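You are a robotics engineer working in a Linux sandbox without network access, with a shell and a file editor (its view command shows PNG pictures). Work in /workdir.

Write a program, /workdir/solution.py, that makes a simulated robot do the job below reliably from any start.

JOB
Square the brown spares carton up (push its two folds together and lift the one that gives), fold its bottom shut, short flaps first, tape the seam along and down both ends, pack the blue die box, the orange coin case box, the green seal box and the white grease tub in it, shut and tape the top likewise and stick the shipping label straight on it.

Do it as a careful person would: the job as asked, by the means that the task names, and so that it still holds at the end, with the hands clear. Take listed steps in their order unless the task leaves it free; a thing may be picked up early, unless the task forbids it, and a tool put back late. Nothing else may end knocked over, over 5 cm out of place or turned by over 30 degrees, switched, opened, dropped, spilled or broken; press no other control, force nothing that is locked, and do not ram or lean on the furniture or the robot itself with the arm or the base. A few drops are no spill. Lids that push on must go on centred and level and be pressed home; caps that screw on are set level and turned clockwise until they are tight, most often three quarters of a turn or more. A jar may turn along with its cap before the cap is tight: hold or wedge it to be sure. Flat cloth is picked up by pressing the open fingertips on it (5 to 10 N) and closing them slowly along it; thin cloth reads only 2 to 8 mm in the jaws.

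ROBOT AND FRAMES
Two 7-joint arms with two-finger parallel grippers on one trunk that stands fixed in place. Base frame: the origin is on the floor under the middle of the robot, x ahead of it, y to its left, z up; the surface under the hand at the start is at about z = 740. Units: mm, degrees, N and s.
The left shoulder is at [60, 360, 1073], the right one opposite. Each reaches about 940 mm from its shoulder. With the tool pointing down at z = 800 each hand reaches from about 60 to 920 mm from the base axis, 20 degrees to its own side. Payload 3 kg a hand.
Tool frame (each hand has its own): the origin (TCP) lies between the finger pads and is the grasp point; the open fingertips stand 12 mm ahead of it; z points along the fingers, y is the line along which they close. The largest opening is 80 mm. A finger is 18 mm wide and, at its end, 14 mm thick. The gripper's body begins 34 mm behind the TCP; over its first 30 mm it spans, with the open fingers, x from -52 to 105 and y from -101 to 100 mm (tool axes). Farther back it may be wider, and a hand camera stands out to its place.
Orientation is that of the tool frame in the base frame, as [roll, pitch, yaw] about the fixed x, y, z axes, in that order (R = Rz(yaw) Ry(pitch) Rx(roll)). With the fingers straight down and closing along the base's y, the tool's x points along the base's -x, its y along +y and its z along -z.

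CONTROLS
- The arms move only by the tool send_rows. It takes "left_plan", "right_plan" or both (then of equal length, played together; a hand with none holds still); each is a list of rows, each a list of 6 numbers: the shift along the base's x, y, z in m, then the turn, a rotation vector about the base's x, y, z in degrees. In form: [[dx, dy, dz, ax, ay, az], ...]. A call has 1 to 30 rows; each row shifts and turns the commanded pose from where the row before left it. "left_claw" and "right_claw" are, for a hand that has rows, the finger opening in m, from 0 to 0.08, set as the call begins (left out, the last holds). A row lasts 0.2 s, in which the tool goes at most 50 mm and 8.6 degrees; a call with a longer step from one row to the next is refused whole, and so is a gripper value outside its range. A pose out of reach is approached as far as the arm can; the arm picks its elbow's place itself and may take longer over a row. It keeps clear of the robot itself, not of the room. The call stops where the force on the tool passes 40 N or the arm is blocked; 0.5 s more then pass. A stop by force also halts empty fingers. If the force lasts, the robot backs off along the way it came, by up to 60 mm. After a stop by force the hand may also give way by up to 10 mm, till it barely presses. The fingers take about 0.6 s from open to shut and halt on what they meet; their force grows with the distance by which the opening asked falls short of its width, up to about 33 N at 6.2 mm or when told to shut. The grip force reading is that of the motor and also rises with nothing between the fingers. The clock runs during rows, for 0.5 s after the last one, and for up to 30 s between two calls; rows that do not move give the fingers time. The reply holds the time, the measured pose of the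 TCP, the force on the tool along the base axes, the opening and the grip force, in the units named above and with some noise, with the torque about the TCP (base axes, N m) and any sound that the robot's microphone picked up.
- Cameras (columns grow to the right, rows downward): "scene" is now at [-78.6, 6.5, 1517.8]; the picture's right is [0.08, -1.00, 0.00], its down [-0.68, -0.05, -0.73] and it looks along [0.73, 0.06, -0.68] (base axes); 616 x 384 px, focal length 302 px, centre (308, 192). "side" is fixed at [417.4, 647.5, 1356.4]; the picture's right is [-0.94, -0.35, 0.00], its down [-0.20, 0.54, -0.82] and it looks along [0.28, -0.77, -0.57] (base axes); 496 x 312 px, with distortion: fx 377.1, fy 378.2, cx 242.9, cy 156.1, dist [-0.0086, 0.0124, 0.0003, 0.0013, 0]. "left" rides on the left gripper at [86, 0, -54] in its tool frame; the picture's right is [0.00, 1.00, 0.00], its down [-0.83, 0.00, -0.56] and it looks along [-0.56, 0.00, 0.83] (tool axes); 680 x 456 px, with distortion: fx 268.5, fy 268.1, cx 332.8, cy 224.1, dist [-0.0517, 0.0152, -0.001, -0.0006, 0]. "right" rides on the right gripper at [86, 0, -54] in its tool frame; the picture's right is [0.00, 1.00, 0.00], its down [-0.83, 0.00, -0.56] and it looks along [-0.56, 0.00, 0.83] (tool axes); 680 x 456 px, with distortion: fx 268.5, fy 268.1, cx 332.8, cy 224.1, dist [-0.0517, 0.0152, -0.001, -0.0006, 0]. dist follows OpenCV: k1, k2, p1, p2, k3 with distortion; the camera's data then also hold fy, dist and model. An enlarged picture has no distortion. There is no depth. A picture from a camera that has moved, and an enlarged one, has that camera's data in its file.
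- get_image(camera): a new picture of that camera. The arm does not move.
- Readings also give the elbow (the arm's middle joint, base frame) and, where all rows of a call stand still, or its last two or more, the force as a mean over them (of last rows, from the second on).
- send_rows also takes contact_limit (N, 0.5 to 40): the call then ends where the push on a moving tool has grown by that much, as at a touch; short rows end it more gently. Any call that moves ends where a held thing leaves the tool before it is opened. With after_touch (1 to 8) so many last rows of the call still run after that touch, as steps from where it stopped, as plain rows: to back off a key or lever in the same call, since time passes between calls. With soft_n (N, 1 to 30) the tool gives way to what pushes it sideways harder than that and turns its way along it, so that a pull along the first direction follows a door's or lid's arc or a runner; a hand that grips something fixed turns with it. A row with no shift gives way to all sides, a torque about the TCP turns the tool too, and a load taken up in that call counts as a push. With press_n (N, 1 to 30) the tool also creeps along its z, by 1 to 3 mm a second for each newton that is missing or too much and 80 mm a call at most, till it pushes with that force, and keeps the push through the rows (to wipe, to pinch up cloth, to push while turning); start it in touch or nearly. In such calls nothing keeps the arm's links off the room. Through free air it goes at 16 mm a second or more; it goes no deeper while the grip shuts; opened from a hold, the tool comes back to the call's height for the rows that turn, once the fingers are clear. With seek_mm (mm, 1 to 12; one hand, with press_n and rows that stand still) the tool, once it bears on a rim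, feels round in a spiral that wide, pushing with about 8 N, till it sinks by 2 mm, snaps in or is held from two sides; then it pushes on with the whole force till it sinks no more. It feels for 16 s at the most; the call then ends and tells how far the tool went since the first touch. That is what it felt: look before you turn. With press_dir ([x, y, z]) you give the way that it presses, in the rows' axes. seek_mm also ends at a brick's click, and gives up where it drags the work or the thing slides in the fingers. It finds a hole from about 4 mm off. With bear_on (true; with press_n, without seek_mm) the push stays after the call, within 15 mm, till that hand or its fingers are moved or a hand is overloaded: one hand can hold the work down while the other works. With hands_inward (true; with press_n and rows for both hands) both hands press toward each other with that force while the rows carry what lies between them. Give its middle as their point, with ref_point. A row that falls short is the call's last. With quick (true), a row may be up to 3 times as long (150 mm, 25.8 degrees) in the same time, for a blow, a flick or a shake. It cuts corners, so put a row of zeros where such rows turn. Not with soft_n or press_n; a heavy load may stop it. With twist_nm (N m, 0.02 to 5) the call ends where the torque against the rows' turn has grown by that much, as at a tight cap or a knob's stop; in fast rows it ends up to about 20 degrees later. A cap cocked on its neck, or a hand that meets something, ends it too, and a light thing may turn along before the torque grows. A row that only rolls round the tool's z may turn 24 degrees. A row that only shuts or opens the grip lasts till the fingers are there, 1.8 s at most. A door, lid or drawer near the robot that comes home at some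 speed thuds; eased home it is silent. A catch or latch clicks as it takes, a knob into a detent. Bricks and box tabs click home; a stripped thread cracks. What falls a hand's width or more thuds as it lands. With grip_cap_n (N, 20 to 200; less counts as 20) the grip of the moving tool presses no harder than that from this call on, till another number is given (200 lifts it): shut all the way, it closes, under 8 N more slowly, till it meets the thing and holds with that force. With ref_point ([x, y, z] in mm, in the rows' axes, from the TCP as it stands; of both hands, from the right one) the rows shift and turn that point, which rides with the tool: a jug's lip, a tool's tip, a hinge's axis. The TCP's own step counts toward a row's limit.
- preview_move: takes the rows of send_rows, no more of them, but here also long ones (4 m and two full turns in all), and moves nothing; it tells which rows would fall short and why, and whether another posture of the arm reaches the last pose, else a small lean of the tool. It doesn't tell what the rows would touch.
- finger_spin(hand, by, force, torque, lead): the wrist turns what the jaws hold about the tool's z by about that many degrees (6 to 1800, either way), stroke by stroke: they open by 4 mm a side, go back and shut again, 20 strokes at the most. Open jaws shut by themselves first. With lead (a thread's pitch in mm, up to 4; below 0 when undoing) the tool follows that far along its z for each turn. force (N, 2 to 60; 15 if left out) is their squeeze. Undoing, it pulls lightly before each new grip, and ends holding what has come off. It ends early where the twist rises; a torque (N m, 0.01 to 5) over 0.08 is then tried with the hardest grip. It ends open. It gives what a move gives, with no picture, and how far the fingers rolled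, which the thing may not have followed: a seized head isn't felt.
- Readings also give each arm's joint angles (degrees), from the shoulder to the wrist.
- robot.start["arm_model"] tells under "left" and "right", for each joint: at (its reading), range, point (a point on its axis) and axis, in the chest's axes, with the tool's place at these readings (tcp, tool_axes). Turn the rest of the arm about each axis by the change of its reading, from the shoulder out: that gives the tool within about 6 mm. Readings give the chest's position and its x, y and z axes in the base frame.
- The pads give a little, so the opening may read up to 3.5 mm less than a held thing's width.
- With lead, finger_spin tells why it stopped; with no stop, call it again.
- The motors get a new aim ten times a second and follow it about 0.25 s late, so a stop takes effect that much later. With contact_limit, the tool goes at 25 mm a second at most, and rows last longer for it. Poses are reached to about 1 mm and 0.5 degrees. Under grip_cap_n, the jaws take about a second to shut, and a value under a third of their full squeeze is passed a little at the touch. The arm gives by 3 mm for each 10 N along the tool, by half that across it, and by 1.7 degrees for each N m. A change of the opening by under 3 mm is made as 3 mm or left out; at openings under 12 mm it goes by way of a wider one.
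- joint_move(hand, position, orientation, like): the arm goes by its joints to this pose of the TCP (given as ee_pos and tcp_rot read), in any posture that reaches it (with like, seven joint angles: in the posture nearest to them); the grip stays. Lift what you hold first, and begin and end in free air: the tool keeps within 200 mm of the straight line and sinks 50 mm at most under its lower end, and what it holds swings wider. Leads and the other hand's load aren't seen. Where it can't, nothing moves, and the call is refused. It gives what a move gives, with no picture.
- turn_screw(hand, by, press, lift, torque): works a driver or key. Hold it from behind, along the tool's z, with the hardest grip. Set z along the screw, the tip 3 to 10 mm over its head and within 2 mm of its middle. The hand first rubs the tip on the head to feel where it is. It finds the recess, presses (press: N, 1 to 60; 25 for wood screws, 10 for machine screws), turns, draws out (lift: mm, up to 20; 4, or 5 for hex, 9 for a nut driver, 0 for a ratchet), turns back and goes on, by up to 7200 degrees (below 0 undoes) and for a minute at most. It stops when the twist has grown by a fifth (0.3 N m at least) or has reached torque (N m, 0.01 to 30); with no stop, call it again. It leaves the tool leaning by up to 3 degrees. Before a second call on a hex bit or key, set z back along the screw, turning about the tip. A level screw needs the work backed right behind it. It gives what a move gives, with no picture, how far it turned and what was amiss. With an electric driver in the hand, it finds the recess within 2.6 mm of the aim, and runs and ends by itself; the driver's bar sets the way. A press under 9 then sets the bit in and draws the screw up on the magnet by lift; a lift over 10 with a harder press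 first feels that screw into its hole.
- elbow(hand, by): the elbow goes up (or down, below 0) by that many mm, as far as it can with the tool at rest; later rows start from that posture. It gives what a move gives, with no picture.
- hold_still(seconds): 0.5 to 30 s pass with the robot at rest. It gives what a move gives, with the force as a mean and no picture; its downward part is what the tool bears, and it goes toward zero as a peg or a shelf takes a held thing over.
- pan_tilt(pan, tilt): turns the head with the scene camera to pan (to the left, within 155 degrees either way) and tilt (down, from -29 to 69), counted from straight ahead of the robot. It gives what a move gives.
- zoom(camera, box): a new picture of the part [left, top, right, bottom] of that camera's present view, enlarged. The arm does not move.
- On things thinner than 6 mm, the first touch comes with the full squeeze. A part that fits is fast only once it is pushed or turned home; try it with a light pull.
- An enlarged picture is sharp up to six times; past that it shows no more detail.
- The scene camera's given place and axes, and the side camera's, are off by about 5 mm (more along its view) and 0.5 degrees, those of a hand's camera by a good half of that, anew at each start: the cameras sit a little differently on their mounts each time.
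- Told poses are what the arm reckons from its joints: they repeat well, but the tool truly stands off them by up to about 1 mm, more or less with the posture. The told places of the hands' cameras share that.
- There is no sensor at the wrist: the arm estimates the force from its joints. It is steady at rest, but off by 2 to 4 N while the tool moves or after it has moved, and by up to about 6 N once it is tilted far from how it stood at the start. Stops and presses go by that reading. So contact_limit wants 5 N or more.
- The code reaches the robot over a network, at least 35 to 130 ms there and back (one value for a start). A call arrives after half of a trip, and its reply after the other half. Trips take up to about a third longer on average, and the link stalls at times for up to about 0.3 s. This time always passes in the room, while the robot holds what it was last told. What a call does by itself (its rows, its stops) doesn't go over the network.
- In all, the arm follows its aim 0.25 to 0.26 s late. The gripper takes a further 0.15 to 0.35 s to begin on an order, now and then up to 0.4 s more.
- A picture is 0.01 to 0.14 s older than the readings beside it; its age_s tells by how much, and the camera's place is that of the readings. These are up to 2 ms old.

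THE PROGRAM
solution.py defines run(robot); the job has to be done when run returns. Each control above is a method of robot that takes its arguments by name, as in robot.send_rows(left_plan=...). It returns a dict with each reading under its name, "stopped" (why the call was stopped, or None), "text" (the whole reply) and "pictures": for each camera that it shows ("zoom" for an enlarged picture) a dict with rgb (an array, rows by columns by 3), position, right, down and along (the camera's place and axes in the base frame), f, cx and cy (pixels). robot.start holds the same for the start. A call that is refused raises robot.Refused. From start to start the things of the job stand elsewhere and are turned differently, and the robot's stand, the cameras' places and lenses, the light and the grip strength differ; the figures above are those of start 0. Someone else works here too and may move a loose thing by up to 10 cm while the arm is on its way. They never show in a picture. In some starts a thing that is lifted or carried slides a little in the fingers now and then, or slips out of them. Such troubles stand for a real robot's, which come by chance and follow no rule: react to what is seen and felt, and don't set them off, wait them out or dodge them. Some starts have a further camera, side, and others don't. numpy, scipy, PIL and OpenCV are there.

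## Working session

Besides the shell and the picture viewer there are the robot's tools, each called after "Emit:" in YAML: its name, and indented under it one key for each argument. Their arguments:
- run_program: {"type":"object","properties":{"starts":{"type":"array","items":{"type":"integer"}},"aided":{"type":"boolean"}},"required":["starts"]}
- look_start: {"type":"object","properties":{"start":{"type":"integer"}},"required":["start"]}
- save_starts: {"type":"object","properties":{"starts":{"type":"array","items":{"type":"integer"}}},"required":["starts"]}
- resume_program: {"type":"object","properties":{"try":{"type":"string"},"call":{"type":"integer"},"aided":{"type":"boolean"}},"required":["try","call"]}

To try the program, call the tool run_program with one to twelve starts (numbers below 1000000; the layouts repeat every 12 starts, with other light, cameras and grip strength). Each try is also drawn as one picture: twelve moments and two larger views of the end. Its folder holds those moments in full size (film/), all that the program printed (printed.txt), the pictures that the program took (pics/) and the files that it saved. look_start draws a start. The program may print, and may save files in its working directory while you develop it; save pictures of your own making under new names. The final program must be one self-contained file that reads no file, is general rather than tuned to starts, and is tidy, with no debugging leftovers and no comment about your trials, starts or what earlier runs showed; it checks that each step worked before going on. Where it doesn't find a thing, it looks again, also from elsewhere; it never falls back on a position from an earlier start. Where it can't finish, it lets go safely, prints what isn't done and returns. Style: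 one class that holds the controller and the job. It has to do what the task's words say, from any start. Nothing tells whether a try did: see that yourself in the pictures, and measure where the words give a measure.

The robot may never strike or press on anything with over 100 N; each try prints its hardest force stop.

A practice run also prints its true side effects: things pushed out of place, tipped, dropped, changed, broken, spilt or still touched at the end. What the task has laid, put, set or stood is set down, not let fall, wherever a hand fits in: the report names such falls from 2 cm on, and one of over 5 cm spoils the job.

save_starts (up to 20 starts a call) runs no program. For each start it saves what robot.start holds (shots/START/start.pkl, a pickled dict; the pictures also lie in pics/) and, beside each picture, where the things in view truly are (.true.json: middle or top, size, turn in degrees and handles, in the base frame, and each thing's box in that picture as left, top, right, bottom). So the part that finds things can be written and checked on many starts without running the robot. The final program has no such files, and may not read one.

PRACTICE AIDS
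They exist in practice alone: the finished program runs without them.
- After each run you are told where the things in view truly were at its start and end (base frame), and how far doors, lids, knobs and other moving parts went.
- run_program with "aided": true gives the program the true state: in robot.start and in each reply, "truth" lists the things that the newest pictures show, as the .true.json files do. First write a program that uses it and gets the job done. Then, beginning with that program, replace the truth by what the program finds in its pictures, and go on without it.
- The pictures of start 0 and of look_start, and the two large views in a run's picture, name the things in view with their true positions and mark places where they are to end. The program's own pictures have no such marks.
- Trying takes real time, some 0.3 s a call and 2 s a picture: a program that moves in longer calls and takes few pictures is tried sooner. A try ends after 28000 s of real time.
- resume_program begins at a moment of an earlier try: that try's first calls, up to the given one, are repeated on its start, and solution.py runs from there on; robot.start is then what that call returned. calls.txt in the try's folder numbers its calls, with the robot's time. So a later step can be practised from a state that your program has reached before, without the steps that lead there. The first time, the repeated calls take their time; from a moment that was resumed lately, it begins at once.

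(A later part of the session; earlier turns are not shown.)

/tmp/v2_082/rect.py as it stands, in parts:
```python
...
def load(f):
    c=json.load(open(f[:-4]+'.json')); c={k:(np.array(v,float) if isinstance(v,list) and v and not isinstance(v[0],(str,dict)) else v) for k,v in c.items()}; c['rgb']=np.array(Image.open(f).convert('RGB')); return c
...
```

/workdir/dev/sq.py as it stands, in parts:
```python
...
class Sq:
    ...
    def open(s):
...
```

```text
truly, parts that move: brown spares carton back bottom flap turns from 90 (shut) to 0 (open) degrees: 0 at the start, 0 to 90.3 on the way, 90 at the end; brown spares carton back wall turns from 90 (shut) to 0 (open) degrees: 178 at the start, 46.3 to 178 on the way, 92.5 at the end; brown spares carton front bottom flap turns from 90 (shut) to 0 (open) degrees: 0 at the start, 0 to 90.3 on the way, 90 at the end; brown spares carton left bottom flap turns from 90 (shut) to 0 (open) degrees: 0 at the start, 0 to 148.3 on the way, 89.7 at the end; brown spares carton back top flap turns from 90 (shut) to 0 (open) degrees: 0 at the start, -128.5 to 90.3 on the way, 90.2 at the end; brown spares carton left wall turns from 90 (shut) to 0 (open) degrees: 2 at the start, 2 to 133.7 on the way, 87.5 at the end; brown spares carton front top flap turns from 90 (shut) to 0 (open) degrees: 0 at the start, -130.6 to 90.3 on the way, 90.2 at the end; brown spares carton left top flap turns from 90 (shut) to 0 (open) degrees: 0 at the start, 0 to 154 on the way, 90.1 at the end

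start 84: the program ran to its end; ended at 907 s after 389 calls; force stops 0; side effects: none; picture: runs/091_start84/film.png
truly, at the start (base frame, mm): brown spares carton middle [731.0, -161.0, 742.0], turned -105.0 degrees; blue die box middle [618.0, 131.0, 760.0], turned -73.0 degrees; brown spares carton inside top [688.0, -149.0, 818.0], turned -105.0 degrees; orange coin case box middle [624.0, 32.0, 757.0], turned -41.0 degrees; green seal box middle [724.0, 100.0, 752.0], turned -23.0 degrees; white grease tub middle [645.0, 223.0, 759.0], turned 169.0 degrees; shipping label middle [839.0, 260.0, 815.0], turned -95.0 degrees; brown spares carton back bottom flap middle [607.0, -283.0, 751.0], turned to 0.0 degrees (shut 90.0, open 0.0); brown spares carton front bottom flap middle [645.0, -138.0, 742.0], turned to 0.0 degrees (shut 90.0, open 0.0); brown spares carton left bottom flap middle [658.0, -105.0, 748.0], turned to 0.0 degrees (shut 90.0, open 0.0); brown spares carton right bottom flap middle [602.0, -318.0, 744.0], turned to -0.0 degrees (shut 90.0, open 0.0); label feeder middle [865.0, 257.0, 777.0], turned -95.0 degrees; brown spares carton back wall middle [693.0, -306.0, 751.0], turned to 178.0 degrees (shut 90.0, open 0.0); brown spares carton left wall middle [740.0, -127.0, 748.0], turned to 2.0 degrees (shut 90.0, open 0.0); brown spares carton right wall middle [684.0, -340.0, 744.0], turned to 2.0 degrees (shut 90.0, open 0.0); brown spares carton back top flap middle [779.0, -328.0, 751.0], turned to 0.0 degrees (shut 90.0, open 0.0)
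truly, at the end (base frame, mm): brown spares carton middle [632.0, -187.0, 792.0], turned 166.0 degrees; blue die box middle [639.0, -157.0, 765.0], turned -14.0 degrees; brown spares carton inside top [651.0, -112.0, 748.0], turned 166.0 degrees; orange coin case box middle [653.0, -92.0, 761.0], turned -104.0 degrees; green seal box middle [654.0, -87.0, 791.0], turned -104.0 degrees; white grease tub middle [640.0, -157.0, 804.0], turned 172.0 degrees; shipping label middle [654.0, -77.0, 845.0], turned -102.0 degrees; brown spares carton front top flap middle [642.0, -150.0, 843.0], turned to 90.2 degrees (shut 90.0, open 0.0); brown spares carton back top flap middle [654.0, -73.0, 843.0], turned to 90.2 degrees (shut 90.0, open 0.0); brown spares carton right top flap middle [577.0, -92.0, 839.0], turned to 89.9 degrees (shut 90.0, open 0.0); brown spares carton back wall middle [663.0, -36.0, 792.0], turned to 92.5 degrees (shut 90.0, open 0.0)
truly, parts that move: brown spares carton back bottom flap turns from 90 (shut) to 0 (open) degrees: 0 at the start, 0 to 90.3 on the way, 90 at the end; brown spares carton front bottom flap turns from 90 (shut) to 0 (open) degrees: 0 at the start, -0.1 to 90.3 on the way, 90 at the end; brown spares carton left bottom flap turns from 90 (shut) to 0 (open) degrees: 0 at the start, 0 to 150.2 on the way, 89.7 at the end; brown spares carton right bottom flap turns from 90 (shut) to 0 (open) degrees: -0 at the start, -0 to 157.3 on the way, 89.7 at the end; brown spares carton back wall turns from 90 (shut) to 0 (open) degrees: 178 at the start, 46.3 to 178 on the way, 92.5 at the end; brown spares carton left wall turns from 90 (shut) to 0 (open) degrees: 2 at the start, 2 to 133.7 on the way, 87.5 at the end; brown spares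 carton right wall turns from 90 (shut) to 0 (open) degrees: 2 at the start, 2 to 133.7 on the way, 87.5 at the end; brown spares carton back top flap turns from 90 (shut) to 0 (open) degrees: 0 at the start, -128.6 to 90.3 on the way, 90.2 at the end

start 85: the program ran to its end; ended at 1005 s after 427 calls; force stops 0; side effects: none; picture: runs/091_start85/film.png
truly, at the start (base frame, mm): brown spares carton middle [779.0, -288.0, 742.0], turned -108.0 degrees; blue die box middle [766.0, -56.0, 760.0], turned -111.0 degrees; brown spares carton inside top [737.0, -274.0, 818.0], turned -108.0 degrees; orange coin case box middle [800.0, 133.0, 757.0], turned 7.0 degrees; green seal box middle [689.0, 45.0, 752.0], turned 58.0 degrees; white grease tub middle [849.0, -109.0, 759.0], turned 0.0 degrees; shipping label middle [891.0, 54.0, 815.0], turned -94.0 degrees; brown spares carton back bottom flap middle [648.0, -402.0, 751.0], turned to 0.0 degrees (shut 90.0, open 0.0); brown spares carton front bottom flap middle [695.0, -260.0, 742.0], turned to 0.0 degrees (shut 90.0, open 0.0); label feeder middle [917.0, 52.0, 777.0], turned -94.0 degrees; brown spares carton left bottom flap middle [710.0, -228.0, 748.0], turned to 0.0 degrees (shut 90.0, open 0.0); brown spares carton back wall middle [732.0, -430.0, 751.0], turned to 178.0 degrees (shut 90.0, open 0.0); brown spares carton left wall middle [791.0, -254.0, 748.0], turned to 2.0 degrees (shut 90.0, open 0.0); brown spares carton back top flap middle [817.0, -458.0, 751.0], turned to 0.0 degrees (shut 90.0, open 0.0); brown spares carton front top flap middle [864.0, -316.0, 742.0], turned to 0.0 degrees (shut 90.0, open 0.0); brown spares carton left top flap middle [871.0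, -281.0, 748.0], turned to 0.0 degrees (shut 90.0, open 0.0)
truly, at the end (base frame, mm): brown spares carton middle [668.0, -290.0, 792.0], turned 168.0 degrees; blue die box middle [674.0, -260.0, 763.0], turned -11.0 degrees; brown spares carton inside top [684.0, -215.0, 748.0], turned 168.0 degrees; orange coin case box middle [687.0, -194.0, 761.0], turned 79.0 degrees; green seal box middle [687.0, -189.0, 791.0], turned 79.0 degrees; white grease tub middle [674.0, -257.0, 802.0], turned -102.0 degrees; shipping label middle [684.0, -180.0, 845.0], turned -100.0 degrees; brown spares carton front top flap middle [676.0, -253.0, 843.0], turned to 90.2 degrees (shut 90.0, open 0.0); brown spares carton right top flap middle [609.0, -197.0, 839.0], turned to 89.9 degrees (shut 90.0, open 0.0); brown spares carton right wall middle [572.0, -191.0, 792.0], turned to 87.5 degrees (shut 90.0, open 0.0); brown spares carton left top flap middle [753.0, -231.0, 839.0], turned to 90.0 degrees (shut 90.0, open 0.0); brown spares carton back top flap middle [686.0, -176.0, 843.0], turned to 90.2 degrees (shut 90.0, open 0.0); brown spares carton front bottom flap middle [676.0, -252.0, 742.0], turned to 90.0 degrees (shut 90.0, open 0.0)
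truly, parts that move: brown spares carton back bottom flap turns from 90 (shut) to 0 (open) degrees: 0 at the start, 0 to 90.3 on the way, 90 at the end; brown spares carton front bottom flap turns from 90 (shut) to 0 (open) degrees: 0 at the start, -0.1 to 90.3 on the way, 90 at the end; brown spares carton left bottom flap turns from 90 (shut) to 0 (open) degrees: 0 at the start, 0 to 150.3 on the way, 89.7 at the end; brown spares carton back wall turns from 90 (shut) to 0 (open) degrees: 178 at the start, 46.4 to 178 on the way, 92.5 at the end; brown spares carton left wall turns from 90 (shut) to 0 (open) degrees: 2 at the start, 2 to 133.6 on the way, 87.5 at the end; brown spares carton back top flap turns from 90 (shut) to 0 (open) degrees: 0 at the start, -129.8 to 90.3 on the way, 90.2 at the end; brown spares carton front top flap turns from 90 (shut) to 0 (open) degrees: 0 at the start, -131.7 to 90.3 on the way, 90.2 at the end; brown spares carton left top flap turns from 90 (shut) to 0 (open) degrees: 0 at the start, 0 to 153.7 on the way, 90 at the end

start 86: the program ran to its end; ended at 911 s after 394 calls; force stops 0; side effects: none; picture: runs/091_start86/film.png
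truly, at the start (base frame, mm): brown spares carton middle [744.0, -262.0, 742.0], turned -77.0 degrees; blue die box middle [649.0, 120.0, 760.0], turned 111.0 degrees; brown spares carton inside top [701.0, -272.0, 818.0], turned -77.0 degrees; orange coin case box middle [741.0, 237.0, 757.0], turned 103.0 degrees; green seal box middle [744.0, -64.0, 752.0], turned -52.0 degrees; white grease tub middle [729.0, 45.0, 759.0], turned -98.0 degrees; shipping label middle [870.0, 94.0, 815.0], turned -67.0 degrees; brown spares carton left bottom flap middle [654.0, -247.0, 748.0], turned to 0.0 degrees (shut 90.0, open 0.0); brown spares carton front bottom flap middle [658.0, -282.0, 742.0], turned to 0.0 degrees (shut 90.0, open 0.0); label feeder middle [894.0, 105.0, 777.0], turned -67.0 degrees; brown spares carton back bottom flap middle [691.0, -428.0, 751.0], turned to 0.0 degrees (shut 90.0, open 0.0); brown spares carton left wall middle [737.0, -228.0, 748.0], turned to 2.0 degrees (shut 90.0, open 0.0); brown spares carton right bottom flap middle [702.0, -461.0, 744.0], turned to -0.0 degrees (shut 90.0, open 0.0); brown spares carton back wall middle [777.0, -408.0, 751.0], turned to 178.0 degrees (shut 90.0, open 0.0); brown spares carton right wall middle [785.0, -443.0, 744.0], turned to 2.0 degrees (shut 90.0, open 0.0)
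truly, at the end (base frame, mm): brown spares carton middle [616.0, -290.0, 792.0], turned 168.0 degrees; blue die box middle [623.0, -259.0, 765.0], turned 168.0 degrees; brown spares carton inside top [633.0, -215.0, 748.0], turned 168.0 degrees; orange coin case box middle [634.0, -196.0, 761.0], turned 78.0 degrees; green seal box middle [636.0, -193.0, 791.0], turned 77.0 degrees; white grease tub middle [625.0, -262.0, 804.0], turned -94.0 degrees; shipping label middle [634.0, -179.0, 845.0], turned -102.0 degrees; brown spares carton front top flap middle [625.0, -253.0, 843.0], turned to 90.2 degrees (shut 90.0, open 0.0); brown spares carton right top flap middle [558.0, -197.0, 839.0], turned to 89.9 degrees (shut 90.0, open 0.0); brown spares carton left top flap middle [701.0, -231.0, 839.0], turned to 89.9 degrees (shut 90.0, open 0.0); brown spares carton back top flap middle [635.0, -176.0, 843.0], turned to 90.2 degrees (shut 90.0, open 0.0); brown spares carton right wall middle [520.0, -190.0, 792.0], turned to 87.5 degrees (shut 90.0, open 0.0); brown spares carton front bottom flap middle [625.0, -253.0, 742.0], turned to 90.0 degrees (shut 90.0, open 0.0); brown spares carton left wall middle [739.0, -238.0, 792.0], turned to 87.5 degrees (shut 90.0, open 0.0); brown spares carton right bottom flap middle [558.0, -197.0, 745.0], turned to 89.7 degrees (shut 90.0, open 0.0)
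truly, parts that move: brown spares carton left bottom flap turns from 90 (shut) to 0 (open) degrees: 0 at the start, 0 to 150.6 on the way, 89.7 at the end; brown spares carton front bottom flap turns from 90 (shut) to 0 (open) degrees: 0 at the start, 0 to 90.3 on the way, 90 at the end; brown spares carton back bottom flap turns from 90 (shut) to 0 (open) degrees: 0 at the start, 0 to 90.3 on the way, 90 at the end; brown spares carton left wall turns from 90 (shut) to 0 (open) degrees: 2 at the start, 2 to 132 on the way, 87.5 at the end; brown spares carton right bottom flap turns from 90 (shut) to 0 (open) degrees: -0 at the start, -0 to 157.8 on the way, 89.7 at the end; brown spares carton back wall turns from 90 (shut) to 0 (open) degrees: 178 at the start, 48 to 178 on the way, 92.5 at the end; brown spares carton right wall turns from 90 (shut) to 0 (open) degrees: 2 at the start, 2 to 132 on the way, 87.5 at the end; brown spares carton back top flap turns from 90 (shut) to 0 (open) degrees: 0 at the start, -128.5 to 90.3 on the way, 90.2 at the end

start 87: the program ran to its end; ended at 925 s after 392 calls; force stops 0; side effects: none; picture: runs/091_start87/film.png
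truly, at the start (base frame, mm): brown spares carton middle [774.0, -256.0, 742.0], turned -112.0 degrees; blue die box middle [672.0, 71.0, 760.0], turned 82.0 degrees; brown spares carton inside top [732.0, -240.0, 818.0], turned -112.0 degrees; orange coin case box middle [763.0, 204.0, 757.0], turned -12.0 degrees; green seal box middle [591.0, 237.0, 752.0], turned 98.0 degrees; white grease tub middle [649.0, -78.0, 759.0], turned 80.0 degrees; shipping label middle [856.0, -19.0, 815.0], turned -70.0 degrees; brown spares carton back bottom flap middle [636.0, -363.0, 751.0], turned to 0.0 degrees (shut 90.0, open 0.0); brown spares carton right bottom flap middle [627.0, -397.0, 744.0], turned to -0.0 degrees (shut 90.0, open 0.0); brown spares carton front bottom flap middle [691.0, -223.0, 742.0], turned to 0.0 degrees (shut 90.0, open 0.0); label feeder middle [880.0, -10.0, 777.0], turned -70.0 degrees; brown spares carton left bottom flap middle [708.0, -192.0, 748.0], turned to 0.0 degrees (shut 90.0, open 0.0); brown spares carton back wall middle [719.0, -395.0, 751.0], turned to 178.0 degrees (shut 90.0, open 0.0); brown spares carton right wall middle [706.0, -428.0, 744.0], turned to 2.0 degrees (shut 90.0, open 0.0); brown spares carton left wall middle [787.0, -223.0, 748.0], turned to 2.0 degrees (shut 90.0, open 0.0); brown spares carton back top flap middle [801.0, -428.0, 751.0], turned to 0.0 degrees (shut 90.0, open 0.0)
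truly, at the end (base frame, mm): brown spares carton middle [614.0, -288.0, 792.0], turned 168.0 degrees; blue die box middle [619.0, -257.0, 765.0], turned -13.0 degrees; brown spares carton inside top [629.0, -213.0, 748.0], turned 168.0 degrees; orange coin case box middle [629.0, -193.0, 761.0], turned 78.0 degrees; green seal box middle [632.0, -188.0, 791.0], turned 77.0 degrees; white grease tub middle [621.0, -257.0, 804.0], turned -23.0 degrees; shipping label middle [630.0, -176.0, 845.0], turned -100.0 degrees; brown spares carton front top flap middle [621.0, -251.0, 843.0], turned to 90.1 degrees (shut 90.0, open 0.0); brown spares carton right top flap middle [554.0, -196.0, 839.0], turned to 89.8 degrees (shut 90.0, open 0.0); brown spares carton left top flap middle [698.0, -229.0, 839.0], turned to 89.9 degrees (shut 90.0, open 0.0); brown spares carton back top flap middle [631.0, -174.0, 843.0], turned to 90.0 degrees (shut 90.0, open 0.0); brown spares carton right wall middle [517.0, -189.0, 792.0], turned to 87.5 degrees (shut 90.0, open 0.0); brown spares carton front bottom flap middle [621.0, -251.0, 742.0], turned to 89.9 degrees (shut 90.0, open 0.0); brown spares carton left wall middle [736.0, -235.0, 792.0], turned to 87.5 degrees (shut 90.0, open 0.0)
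truly, parts that move: brown spares carton back bottom flap turns from 90 (shut) to 0 (open) degrees: 0 at the start, 0 to 90.3 on the way, 90 at the end; brown spares carton right bottom flap turns from 90 (shut) to 0 (open) degrees: -0 at the start, -0 to 156.6 on the way, 89.7 at the end; brown spares carton front bottom flap turns from 90 (shut) to 0 (open) degrees: 0 at the start, -0.2 to 90.3 on the way, 89.9 at the end; brown spares carton left bottom flap turns from 90 (shut) to 0 (open) degrees: 0 at the start, 0 to 149 on the way, 89.7 at the end; brown spares carton back wall turns from 90 (shut) to 0 (open) degrees: 178 at the start, 47.1 to 178 on the way, 92.5 at the end; brown spares carton right wall turns from 90 (shut) to 0 (open) degrees: 2 at the start, 2 to 132.9 on the way, 87.5 at the end; brown spares carton left wall turns from 90 (shut) to 0 (open) degrees: 2 at the start, 2 to 132.9 on the way, 87.5 at the end; brown spares carton back top flap turns from 90 (shut) to 0 (open) degrees: 0 at the start, -130.1 to 90.3 on the way, 90 at the end

start 88: the program ran to its end; ended at 510 s after 238 calls; force stops 0; side effects: sp carton back bottom is still touched; sp carton front bottom is still touched; picture: runs/091_start88/film.png
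truly, at the start (base frame, mm): brown spares carton middle [740.0, -195.0, 742.0], turned -90.0 degrees; blue die box middle [602.0, -34.0, 760.0], turned -86.0 degrees; brown spares carton inside top [695.0, -195.0, 818.0], turned -90.0 degrees; orange coin case box middle [739.0, 206.0, 757.0], turned -27.0 degrees; green seal box middle [602.0, 131.0, 752.0], turned 76.0 degrees; white grease tub middle [848.0, -49.0, 759.0], turned -10.0 degrees; shipping label middle [845.0, 90.0, 815.0], turned -90.0 degrees; brown spares carton back bottom flap middle [651.0, -345.0, 751.0], turned to 0.0 degrees (shut 90.0, open 0.0); brown spares carton front bottom flap middle [651.0, -195.0, 742.0], turned to 0.0 degrees (shut 90.0, open 0.0); brown spares carton right bottom flap middle [655.0, -380.0, 744.0], turned to -0.0 degrees (shut 90.0, open 0.0); brown spares carton left bottom flap middle [655.0, -160.0, 748.0], turned to 0.0 degrees (shut 90.0, open 0.0); brown spares carton back wall middle [740.0, -345.0, 751.0], turned to 178.0 degrees (shut 90.0, open 0.0); label feeder middle [871.0, 90.0, 777.0], turned -90.0 degrees; brown spares carton right wall middle [740.0, -380.0, 744.0], turned to 2.0 degrees (shut 90.0, open 0.0); brown spares carton left wall middle [740.0, -160.0, 748.0], turned to 2.0 degrees (shut 90.0, open 0.0); brown spares carton back top flap middle [829.0, -345.0, 751.0], turned to 0.0 degrees (shut 90.0, open 0.0)
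truly, at the end (base frame, mm): brown spares carton middle [632.0, -185.0, 866.0], turned -15.0 degrees; blue die box middle [610.0, 399.0, 760.0], turned -14.0 degrees; brown spares carton inside top [651.0, -111.0, 911.0], turned -15.0 degrees; orange coin case box middle [632.0, 319.0, 757.0], turned -104.0 degrees; green seal box middle [631.0, 559.0, 752.0], turned 76.0 degrees; white grease tub middle [632.0, 480.0, 759.0], turned 155.0 degrees; shipping label middle [845.0, 90.0, 815.0], turned -90.0 degrees; brown spares carton left bottom flap middle [582.0, -95.0, 913.0], turned to 89.6 degrees (shut 90.0, open 0.0); brown spares carton left wall middle [546.0, -83.0, 866.0], turned to 87.4 degrees (shut 90.0, open 0.0); brown spares carton front bottom flap middle [641.0, -149.0, 920.0], turned to 85.9 degrees (shut 90.0, open 0.0); brown spares carton back bottom flap middle [667.0, -75.0, 919.0], turned to 86.5 degrees (shut 90.0, open 0.0); brown spares carton back wall middle [677.0, -39.0, 867.0], turned to 92.6 degrees (shut 90.0, open 0.0); brown spares carton left top flap middle [546.0, -83.0, 781.0], turned to 0.0 degrees (shut 90.0, open 0.0); brown spares carton right bottom flap middle [726.0, -129.0, 912.0], turned to 92.7 degrees (shut 90.0, open 0.0); brown spares carton front top flap middle [632.0, -184.0, 778.0], turned to 2.6 degrees (shut 90.0, open 0.0); brown spares carton back top flap middle [677.0, -38.0, 778.0], turned to -0.3 degrees (shut 90.0, open 0.0)
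truly, parts that move: brown spares carton back bottom flap turns from 90 (shut) to 0 (open) degrees: 0 at the start, 0 to 90.2 on the way, 86.5 at the end; brown spares carton front bottom flap turns from 90 (shut) to 0 (open) degrees: 0 at the start, 0 to 90.2 on the way, 85.9 at the end; brown spares carton right bottom flap turns from 90 (shut) to 0 (open) degrees: -0 at the start, -0 to 158.1 on the way, 92.7 at the end; brown spares carton left bottom flap turns from 90 (shut) to 0 (open) degrees: 0 at the start, 0 to 149.7 on the way, 89.6 at the end; brown spares carton back wall turns from 90 (shut) to 0 (open) degrees: 178 at the start, 46.4 to 178 on the way, 92.6 at the end; brown spares carton right wall turns from 90 (shut) to 0 (open) degrees: 2 at the start, 2 to 133.6 on the way, 87.4 at the end; brown spares carton left wall turns from 90 (shut) to 0 (open) degrees: 2 at the start, 2 to 133.6 on the way, 87.4 at the end; brown spares carton back top flap turns from 90 (shut) to 0 (open) degrees: 0 at the start, -0.9 to 1.3 on the way, -0.3 at the end

start 89: the program ran to its end; ended at 951 s after 403 calls; force stops 0; side effects: none; picture: runs/091_start89/film.png
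truly, at the start (base frame, mm): brown spares carton middle [687.0, -273.0, 742.0], turned -91.0 degrees; blue die box middle [637.0, -22.0, 760.0], turned 30.0 degrees; brown spares carton inside top [643.0, -273.0, 818.0], turned -91.0 degrees; orange coin case box middle [785.0, 179.0, 757.0], turned -135.0 degrees; green seal box middle [742.0, 63.0, 752.0], turned 88.0 degrees; white grease tub middle [761.0, -82.0, 759.0], turned -122.0 degrees; shipping label middle [873.0, -28.0, 815.0], turned -108.0 degrees; brown spares carton back bottom flap middle [597.0, -422.0, 751.0], turned to 0.0 degrees (shut 90.0, open 0.0); brown spares carton front bottom flap middle [599.0, -272.0, 742.0], turned to 0.0 degrees (shut 90.0, open 0.0); brown spares carton left bottom flap middle [603.0, -237.0, 748.0], turned to 0.0 degrees (shut 90.0, open 0.0); brown spares carton back wall middle [686.0, -423.0, 751.0], turned to 178.0 degrees (shut 90.0, open 0.0); brown spares carton left wall middle [688.0, -238.0, 748.0], turned to 2.0 degrees (shut 90.0, open 0.0); brown spares carton back top flap middle [775.0, -424.0, 751.0], turned to 0.0 degrees (shut 90.0, open 0.0); brown spares carton front top flap middle [776.0, -274.0, 742.0], turned to 0.0 degrees (shut 90.0, open 0.0); brown spares carton left top flap middle [773.0, -239.0, 748.0], turned to 0.0 degrees (shut 90.0, open 0.0); red tape gun middle [736.0, -606.0, 769.0], turned 11.0 degrees
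truly, at the end (base frame, mm): brown spares carton middle [613.0, -288.0, 792.0], turned 166.0 degrees; blue die box middle [619.0, -258.0, 763.0], turned -13.0 degrees; brown spares carton inside top [631.0, -213.0, 748.0], turned 166.0 degrees; orange coin case box middle [632.0, -194.0, 761.0], turned -104.0 degrees; green seal box middle [634.0, -190.0, 791.0], turned 76.0 degrees; white grease tub middle [617.0, -257.0, 802.0], turned 44.0 degrees; shipping label middle [636.0, -179.0, 845.0], turned -104.0 degrees; brown spares carton front top flap middle [622.0, -251.0, 843.0], turned to 90.2 degrees (shut 90.0, open 0.0); brown spares carton right top flap middle [557.0, -194.0, 839.0], turned to 89.9 degrees (shut 90.0, open 0.0); brown spares carton left top flap middle [699.0, -232.0, 838.0], turned to 91.4 degrees (shut 90.0, open 0.0); red tape gun middle [738.0, -603.0, 769.0], turned 12.0 degrees; brown spares carton back top flap middle [634.0, -174.0, 843.0], turned to 90.2 degrees (shut 90.0, open 0.0); brown spares carton right wall middle [519.0, -186.0, 792.0], turned to 87.5 degrees (shut 90.0, open 0.0); brown spares carton front bottom flap middle [622.0, -251.0, 742.0], turned to 90.0 degrees (shut 90.0, open 0.0); brown spares carton left wall middle [736.0, -239.0, 792.0], turned to 87.4 degrees (shut 90.0, open 0.0)
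truly, parts that move: brown spares carton back bottom flap turns from 90 (shut) to 0 (open) degrees: 0 at the start, 0 to 90.3 on the way, 90 at the end; brown spares carton front bottom flap turns from 90 (shut) to 0 (open) degrees: 0 at the start, 0 to 90.3 on the way, 90 at the end; brown spares carton left bottom flap turns from 90 (shut) to 0 (open) degrees: 0 at the start, 0 to 150.5 on the way, 89.7 at the end; brown spares carton back wall turns from 90 (shut) to 0 (open) degrees: 178 at the start, 46.5 to 178 on the way, 92.5 at the end; brown spares carton left wall turns from 90 (shut) to 0 (open) degrees: 2 at the start, 2 to 133.5 on the way, 87.4 at the end; brown spares carton back top flap turns from 90 (shut) to 0 (open) degrees: 0 at the start, -127.1 to 90.3 on the way, 90.2 at the end; brown spares carton front top flap turns from 90 (shut) to 0 (open) degrees: 0 at the start, -131.1 to 90.3 on the way, 90.2 at the end; brown spares carton left top flap turns from 90 (shut) to 0 (open) degrees: 0 at the start, 0 to 156.4 on the way, 91.4 at the end

start 90: the program ran to its end; ended at 1004 s after 462 calls; force stops 0; side effects: none; picture: runs/091_start90/film.png
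truly, at the start (base frame, mm): brown spares carton middle [740.0, -195.0, 742.0], turned -90.0 degrees; blue die box middle [631.0, 43.0, 760.0], turned 98.0 degrees; brown spares carton inside top [695.0, -195.0, 818.0], turned -90.0 degrees; orange coin case box middle [756.0, 55.0, 757.0], turned -59.0 degrees; green seal box middle [618.0, 190.0, 752.0], turned 16.0 degrees; white grease tub middle [783.0, -30.0, 759.0], turned 105.0 degrees; shipping label middle [845.0, 90.0, 815.0], turned -90.0 degrees; brown spares carton back bottom flap middle [651.0, -345.0, 751.0], turned to 0.0 degrees (shut 90.0, open 0.0); brown spares carton right bottom flap middle [655.0, -380.0, 744.0], turned to -0.0 degrees (shut 90.0, open 0.0); brown spares carton back wall middle [740.0, -345.0, 751.0], turned to 178.0 degrees (shut 90.0, open 0.0); brown spares carton front bottom flap middle [651.0, -195.0, 742.0], turned to 0.0 degrees (shut 90.0, open 0.0); brown spares carton right wall middle [740.0, -380.0, 744.0], turned to 2.0 degrees (shut 90.0, open 0.0); brown spares carton left bottom flap middle [655.0, -160.0, 748.0], turned to 0.0 degrees (shut 90.0, open 0.0); label feeder middle [871.0, 90.0, 777.0], turned -90.0 degrees; brown spares carton left wall middle [740.0, -160.0, 748.0], turned to 2.0 degrees (shut 90.0, open 0.0); brown spares carton back top flap middle [829.0, -345.0, 751.0], turned to 0.0 degrees (shut 90.0, open 0.0)
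truly, at the end (base frame, mm): brown spares carton middle [620.0, -289.0, 792.0], turned 170.0 degrees; blue die box middle [624.0, -257.0, 765.0], turned 169.0 degrees; brown spares carton inside top [633.0, -213.0, 748.0], turned 170.0 degrees; orange coin case box middle [633.0, -193.0, 761.0], turned -100.0 degrees; white grease tub middle [625.0, -260.0, 804.0], turned 4.0 degrees; shipping label middle [634.0, -177.0, 845.0], turned -100.0 degrees; brown spares carton front top flap middle [627.0, -251.0, 843.0], turned to 90.2 degrees (shut 90.0, open 0.0); brown spares carton right top flap middle [558.0, -198.0, 839.0], turned to 89.9 degrees (shut 90.0, open 0.0); brown spares carton left top flap middle [702.0, -227.0, 839.0], turned to 90.0 degrees (shut 90.0, open 0.0); brown spares carton back top flap middle [634.0, -174.0, 843.0], turned to 90.2 degrees (shut 90.0, open 0.0); brown spares carton right wall middle [520.0, -193.0, 792.0], turned to 87.5 degrees (shut 90.0, open 0.0); red tape gun middle [755.0, -606.0, 769.0], turned 10.0 degrees; brown spares carton front bottom flap middle [627.0, -251.0, 742.0], turned to 90.0 degrees (shut 90.0, open 0.0); brown spares carton left wall middle [740.0, -232.0, 792.0], turned to 87.5 degrees (shut 90.0, open 0.0); brown spares carton right bottom flap middle [558.0, -198.0, 745.0], turned to 89.7 degrees (shut 90.0, open 0.0)
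truly, parts that move: brown spares carton back bottom flap turns from 90 (shut) to 0 (open) degrees: 0 at the start, -0.2 to 90.3 on the way, 90 at the end; brown spares carton right bottom flap turns from 90 (shut) to 0 (open) degrees: -0 at the start, -0 to 159.4 on the way, 89.7 at the end; brown spares carton back wall turns from 90 (shut) to 0 (open) degrees: 178 at the start, 46.1 to 178 on the way, 92.5 at the end; brown spares carton front bottom flap turns from 90 (shut) to 0 (open) degrees: 0 at the start, -0.2 to 90.3 on the way, 90 at the end; brown spares carton right wall turns from 90 (shut) to 0 (open) degrees: 2 at the start, 2 to 133.9 on the way, 87.5 at the end; brown spares carton left bottom flap turns from 90 (shut) to 0 (open) degrees: 0 at the start, 0 to 148.9 on the way, 89.7 at the end; brown spares carton left wall turns from 90 (shut) to 0 (open) degrees: 2 at the start, 2 to 133.9 on the way, 87.5 at the end; brown spares carton back top flap turns from 90 (shut) to 0 (open) degrees: 0 at the start, -128.5 to 90.3 on the way, 90.2 at the end

start 91: the program ran to its end; ended at 1026 s after 459 calls; force stops 0; side effects: none; picture: runs/091_start91/film.png
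truly, at the start (base frame, mm): brown spares carton middle [697.0, -229.0, 742.0], turned -100.0 degrees; blue die box middle [628.0, -48.0, 760.0], turned -16.0 degrees; brown spares carton inside top [654.0, -221.0, 818.0], turned -100.0 degrees; orange coin case box middle [638.0, 75.0, 757.0], turned -170.0 degrees; green seal box middle [721.0, 201.0, 752.0], turned 88.0 degrees; white grease tub middle [757.0, 55.0, 759.0], turned 48.0 degrees; shipping label middle [855.0, 32.0, 815.0], turned -87.0 degrees; brown spares carton back bottom flap middle [583.0, -361.0, 751.0], turned to 0.0 degrees (shut 90.0, open 0.0); brown spares carton right bottom flap middle [581.0, -396.0, 744.0], turned to -0.0 degrees (shut 90.0, open 0.0); brown spares carton back wall middle [671.0, -377.0, 751.0], turned to 178.0 degrees (shut 90.0, open 0.0); brown spares carton right wall middle [665.0, -412.0, 744.0], turned to 2.0 degrees (shut 90.0, open 0.0); brown spares carton front bottom flap middle [610.0, -214.0, 742.0], turned to 0.0 degrees (shut 90.0, open 0.0); brown spares carton left bottom flap middle [620.0, -180.0, 748.0], turned to 0.0 degrees (shut 90.0, open 0.0); brown spares carton back top flap middle [758.0, -393.0, 751.0], turned to 0.0 degrees (shut 90.0, open 0.0); brown spares carton right top flap middle [748.0, -427.0, 744.0], turned to -0.0 degrees (shut 90.0, open 0.0); brown spares carton left wall middle [704.0, -195.0, 748.0], turned to 2.0 degrees (shut 90.0, open 0.0)
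truly, at the end (base frame, mm): brown spares carton middle [618.0, -289.0, 792.0], turned 167.0 degrees; blue die box middle [624.0, -259.0, 765.0], turned -13.0 degrees; brown spares carton inside top [635.0, -215.0, 748.0], turned 167.0 degrees; orange coin case box middle [636.0, -193.0, 761.0], turned -102.0 degrees; green seal box middle [637.0, -189.0, 791.0], turned 78.0 degrees; white grease tub middle [626.0, -258.0, 804.0], turned -44.0 degrees; shipping label middle [635.0, -180.0, 845.0], turned -101.0 degrees; brown spares carton front top flap middle [627.0, -252.0, 843.0], turned to 90.2 degrees (shut 90.0, open 0.0); brown spares carton right top flap middle [561.0, -196.0, 839.0], turned to 90.2 degrees (shut 90.0, open 0.0); brown spares carton left top flap middle [704.0, -231.0, 839.0], turned to 90.8 degrees (shut 90.0, open 0.0); brown spares carton back top flap middle [638.0, -176.0, 843.0], turned to 90.2 degrees (shut 90.0, open 0.0); brown spares carton right wall middle [523.0, -189.0, 792.0], turned to 87.7 degrees (shut 90.0, open 0.0); brown spares carton front bottom flap middle [627.0, -252.0, 742.0], turned to 90.0 degrees (shut 90.0, open 0.0); red tape gun middle [776.0, -592.0, 769.0], turned 17.0 degrees; brown spares carton left wall middle [741.0, -238.0, 792.0], turned to 87.7 degrees (shut 90.0, open 0.0); brown spares carton right bottom flap middle [561.0, -196.0, 745.0], turned to 89.7 degrees (shut 90.0, open 0.0)
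truly, parts that move: brown spares carton back bottom flap turns from 90 (shut) to 0 (open) degrees: 0 at the start, -0.1 to 90.3 on the way, 90 at the end; brown spares carton right bottom flap turns from 90 (shut) to 0 (open) degrees: -0 at the start, -0 to 157.5 on the way, 89.7 at the end; brown spares carton back wall turns from 90 (shut) to 0 (open) degrees: 178 at the start, 45.5 to 178 on the way, 92.3 at the end; brown spares carton right wall turns from 90 (shut) to 0 (open) degrees: 2 at the start, 2 to 134.5 on the way, 87.7 at the end; brown spares carton front bottom flap turns from 90 (shut) to 0 (open) degrees: 0 at the start, 0 to 90.3 on the way, 90 at the end; brown spares carton left bottom flap turns from 90 (shut) to 0 (open) degrees: 0 at the start, 0 to 149.5 on the way, 89.7 at the end; brown spares carton back top flap turns from 90 (shut) to 0 (open) degrees: 0 at the start, -128.4 to 90.3 on the way, 90.2 at the end; brown spares carton right top flap turns from 90 (shut) to 0 (open) degrees: -0 at the start, -0 to 154.2 on the way, 90.2 at the end

start 92: the program ran to its end; ended at 925 s after 402 calls; force stops 0; side effects: none; picture: runs/091_start92/film.png
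truly, at the start (base frame, mm): brown spares carton middle [696.0, -210.0, 742.0], turned -94.0 degrees; blue die box middle [684.0, -40.0, 760.0], turned -161.0 degrees; brown spares carton inside top [651.0, -207.0, 818.0], turned -94.0 degrees; orange coin case box middle [696.0, 220.0, 757.0], turned 128.0 degrees; green seal box middle [714.0, 88.0, 752.0], turned 151.0 degrees; white grease tub middle [877.0, -55.0, 759.0], turned -67.0 degrees; shipping label middle [838.0, 151.0, 815.0], turned -87.0 degrees; brown spares carton back bottom flap middle [597.0, -354.0, 751.0], turned to 0.0 degrees (shut 90.0, open 0.0); brown spares carton right bottom flap middle [598.0, -389.0, 744.0], turned to -0.0 degrees (shut 90.0, open 0.0); brown spares carton back wall middle [685.0, -360.0, 751.0], turned to 178.0 degrees (shut 90.0, open 0.0); brown spares carton right wall middle [683.0, -395.0, 744.0], turned to 2.0 degrees (shut 90.0, open 0.0); brown spares carton front bottom flap middle [607.0, -204.0, 742.0], turned to 0.0 degrees (shut 90.0, open 0.0); brown spares carton left bottom flap middle [614.0, -169.0, 748.0], turned to 0.0 degrees (shut 90.0, open 0.0); brown spares carton back top flap middle [774.0, -366.0, 751.0], turned to 0.0 degrees (shut 90.0, open 0.0); brown spares carton left wall middle [698.0, -175.0, 748.0], turned to 2.0 degrees (shut 90.0, open 0.0); brown spares carton right top flap middle [767.0, -401.0, 744.0], turned to -0.0 degrees (shut 90.0, open 0.0)
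truly, at the end (base frame, mm): brown spares carton middle [634.0, -185.0, 792.0], turned 167.0 degrees; blue die box middle [641.0, -153.0, 765.0], turned 167.0 degrees; brown spares carton inside top [651.0, -110.0, 748.0], turned 167.0 degrees; orange coin case box middle [654.0, -88.0, 761.0], turned 78.0 degrees; green seal box middle [655.0, -85.0, 791.0], turned -103.0 degrees; white grease tub middle [640.0, -153.0, 804.0], turned -170.0 degrees; shipping label middle [655.0, -75.0, 845.0], turned -101.0 degrees; red tape gun middle [760.0, -565.0, 769.0], turned -3.0 degrees; brown spares carton front top flap middle [642.0, -148.0, 843.0], turned to 90.2 degrees (shut 90.0, open 0.0); brown spares carton back top flap middle [653.0, -71.0, 843.0], turned to 90.2 degrees (shut 90.0, open 0.0); brown spares carton right top flap middle [576.0, -92.0, 839.0], turned to 89.9 degrees (shut 90.0, open 0.0); brown spares carton back wall middle [662.0, -34.0, 792.0], turned to 92.5 degrees (shut 90.0, open 0.0)
truly, parts that move: brown spares carton back bottom flap turns from 90 (shut) to 0 (open) degrees: 0 at the start, 0 to 90.3 on the way, 90 at the end; brown spares carton right bottom flap turns from 90 (shut) to 0 (open) degrees: -0 at the start, -0 to 156.8 on the way, 89.7 at the end; brown spares carton back wall turns from 90 (shut) to 0 (open) degrees: 178 at the start, 46.6 to 178 on the way, 92.5 at the end; brown spares carton right wall turns from 90 (shut) to 0 (open) degrees: 2 at the start, 2 to 133.4 on the way, 87.5 at the end; brown spares carton front bottom flap turns from 90 (shut) to 0 (open) degrees: 0 at the start, 0 to 90.3 on the way, 90 at the end; brown spares carton left bottom flap turns from 90 (shut) to 0 (open) degrees: 0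 at the start, 0 to 150.8 on the way, 89.7 at the end; brown spares carton back top flap turns from 90 (shut) to 0 (open) degrees: 0 at the start, -128.6 to 90.3 on the way, 90.2 at the end; brown spares carton left wall turns from 90 (shut) to 0 (open) degrees: 2 at the start, 2 to 133.4 on the way, 87.5 at the end
```

```bash
cd /workdir/runs; for s in 82 88; do echo "#### $s"; awk '/^== 5/{p=1} p' 091_start$s/log.txt | grep -v '^#' | cut -c1-130 | head -60; done; for s in 81 83 84 85 86 87 89 90 91 92; do echo -n "$s: "; grep -c "TEST slide" 091_start$s/log.txt | tr '\n' ' '; grep -c "listen far half" 091_start$s/log.txt | tr '\n' ' '; grep -c "held thing" 091_start$s/log.txt; done
```

```text
#### 82
== 5 tape the bottom @167 361s
  gun [ 726.9 -620. ] 18.4 g0.90 err [-0.6  1.1] 1.4
  gun [ 721.2 -622.7] 17.5 g0.92 err [-6.3 -1.7] 0.5
  in hand 15.0 [0. 0. 0.] true 18.2 [-2.5 -0.   2.1]
  in hand 8.3 [0.  0.  0.4] true 18.6 [-3.3  0.5  1.2]
  gun [ 732.1 -623.6] 20.8 g0.90 err [-0.4 -0.4] 0.8
  gun [ 731.  -623.7] 20.8 g0.89 err [-1.5 -0.5] 0.8
  gun [ 726.6 -625.8] 20.5 g0.92 err [-5.9 -2.7] 0.5
  in hand 15.0 [0. 0. 0.] true 19.6 [-0.8 -0.7  3.5]
  in hand 10.3 [0.  0.  3.3] true 19.7 [-1.8  0.1  2.9]
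  gun [ 728.3 -619.2] 19.1 g0.89 err [-1.8 -0.1] 1.1
  gun [ 728.8 -619.2] 19.2 g0.89 err [-1.3 -0.1] 1.2
  gun [ 724.2 -621.1] 18.8 g0.93 err [-5.9 -2. ] 0.8
  in hand 15.0 [0. 0. 0.] true 18.8 [-2.6 -0.1  3. ]
  in hand 5.4 [ 0.   0.  -4.3] true 18.3 [-2.7  0.3  2. ]
  gun [ 730.9 -618. ] 19.4 g0.89 err [-1.   0.1] 0.4
  gun [ 731.2 -617.7] 19.4 g0.89 err [-0.6  0.4] 0.4
  gun [ 725.7 -620.7] 19.0 g0.92 err [-6.1 -2.6] -0.0
  in hand 15.0 [0. 0. 0.] true 18.1 [-2.3 -0.3  2.3]
  in hand 6.7 [ 0.   0.  -2.3] true 18.4 [-3.4  0.5  1.5]
  gun [ 730.  -620.2] 19.0 g0.89 err [-1.9 -1.1] 0.0
  gun [ 730.2 -619.9] 18.8 g0.89 err [-1.6 -0.8] -0.2
  gun [ 726.1 -622.2] 18.8 g0.92 err [-5.8 -3.1] -0.2
  in hand 15.0 [0. 0. 0.] true 18.5 [-2.9 -0.5  1.6]
  in hand 8.2 [0.  0.  0.7] true 18.3 [-3.3  0.4  1.6]
  gun [ 728.9 -619.5] 19.1 g0.89 err [-0.9 -0.4] 0.1
  gun [ 729.5 -619.6] 19.1 g0.90 err [-0.4 -0.5] 0.1
  gun [ 725.  -621.5] 18.9 g0.92 err [-4.8 -2.4] -0.1
  in hand 15.0 [0. 0. 0.] true 19.5 [-2.2 -0.6  2.7]
  in hand -1.3 [  0.    0.  -10.8] true 19.2 [-2.5  0.6  2.3]
  gun [ 729.8 -619.2] 18.9 g0.89 err [-1.3 -0.1] 0.9
recent call last):
  File "solution.py", line 1871, in work
    say(f'== {i} {name} @{j.n} {j.state["time"]:.0f}s'); step()
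                                                         ~~~~^^
  File "solution.py", line 1744, in <lambda>
    ('tape the bottom', lambda: self.tape(RIM_INVERTED)),
                                ~~~~~~~~~^^^^^^^^^^^^^^
  File "solution.py", line 1883, in tape
    super().tape(rim)
    ~~~~~~~~~~~~^^^^^
  File "solution.py", line 1725, in tape
    self.pass_gun(rim + BOARD)
    ~~~~~~~~~~~~~^^^^^^^^^^^^^
  File "solution.py", line 1713, in pass_gun
    raise RuntimeError('the tape gun does not get over the seam')
RuntimeError: the tape gun does not get over the seam

#### 88
== 5 tape the bottom @213 470s
  gun [ 718.3 -629. ] 10.4 g0.93 err [-3.8 -0.1] 0.4
  gun [ 716.7 -629.8] 10.2 g0.94 err [-5.4 -0.9] 0.2
   !! 226 ['stopped in row 5 (right hand): the held thing left the tool; the commanded pose is now the measured one']
, line 1703, in pass_gun
    self.take_gun()
    ~~~~~~~~~~~~~^^
  File "solution.py", line 987, in take_gun
    point, yaw = self.see_gun(self.gun_near, False)
                 ~~~~~~~~~~~~^^^^^^^^^^^^^^^^^^^^^^
  File "solution.py", line 1847, in see_gun
    p,y=super().see_gun(*a); t=s.fresh('red tape gun')
        ~~~~~~~~~~~~~~~^^^^
  File "solution.py", line 915, in see_gun
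    self.gun_near, yaw, self.gun_flipped = self.find('tape gun', 'right', spots, self.gun_in)
                                           ~~~~~~~~~^^^^^^^^^^^^^^^^^^^^^^^^^^^^^^^^^^^^^^^^^
  File "solution.py", line 547, in find
    raise RuntimeError(f'cannot find the {what}')
RuntimeError: cannot find the tape gun

81: 1 2 0
83: 1 2 0
84: 1 2 0
85: 1 2 0
86: 1 2 0
87: 0 2 1
89: 1 2 1
90: 0 2 2
91: 1 2 3
92: 1 2 0
```

```bash
cd /workdir/runs; awk '/^== 5/{p=1} p' 091_start88/log.txt | grep '^#' | cut -c1-100 | tail -14; rm -f /tmp/m.png; python3 - <<'E'
from PIL import Image, ImageDraw
import numpy as np,glob,json
f82=[f for f in sorted(glob.glob('091_start82/pics/*_right.png')) if json.load(open(f[:-3]+'json'))['position'][2]>1080][-3:-1]
fs=f82+sorted(glob.glob('091_start88/pics/*_right.png'))[-4:]+[sorted(glob.glob('091_start88/pics/*_scene.png'))[-1]]+sorted(glob.glob('091_start88/film/*.png'))[-2:]
ims=[]
for f in fs:
    im=Image.open(f).convert('RGB').resize((453,304)); ImageDraw.Draw(im).text((5,5),f,fill=(255,255,0)); ims.append(np.array(im))
Image.fromarray(np.vstack([np.hstack(ims[i:i+3]) for i in (0,3,6)])).save('/tmp/m.png')
E
```

```text
#220 479s swing r[ 717 -628  815] w52 
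#221 482s grip_gun r[ 716 -628  769] w52 
#222 484s grip_gun r[ 716 -628  770] w22 
#223 485s take_gun r[ 716 -628  800] F[ 0  0 -5] w22 
#224 487s swing r[ 734 -479  810] F[ 0  0 -5] w22 
#225 491s lay_tape r[ 746 -467 1018] F[ 0 -3 -4] w22 
#226 493s lay_tape r[ 762 -337 1155] w0 thud
#227 496s holds_gun r[ 762 -337 1154] w80 
#228 497s draw_back r[ 769 -350 1169] w80 
#229 499s draw_back r[ 768 -351 1270] F[ 0 -4  0] w80 
#230 503s swing r[ 721 -340  925] w80 
#232 505s swing r[ 660 -450 1025] w80 
#234 507s swing r[ 661 -231 1024] w80 
#236 510s swing r[ 720 -542 1024] w80 
```

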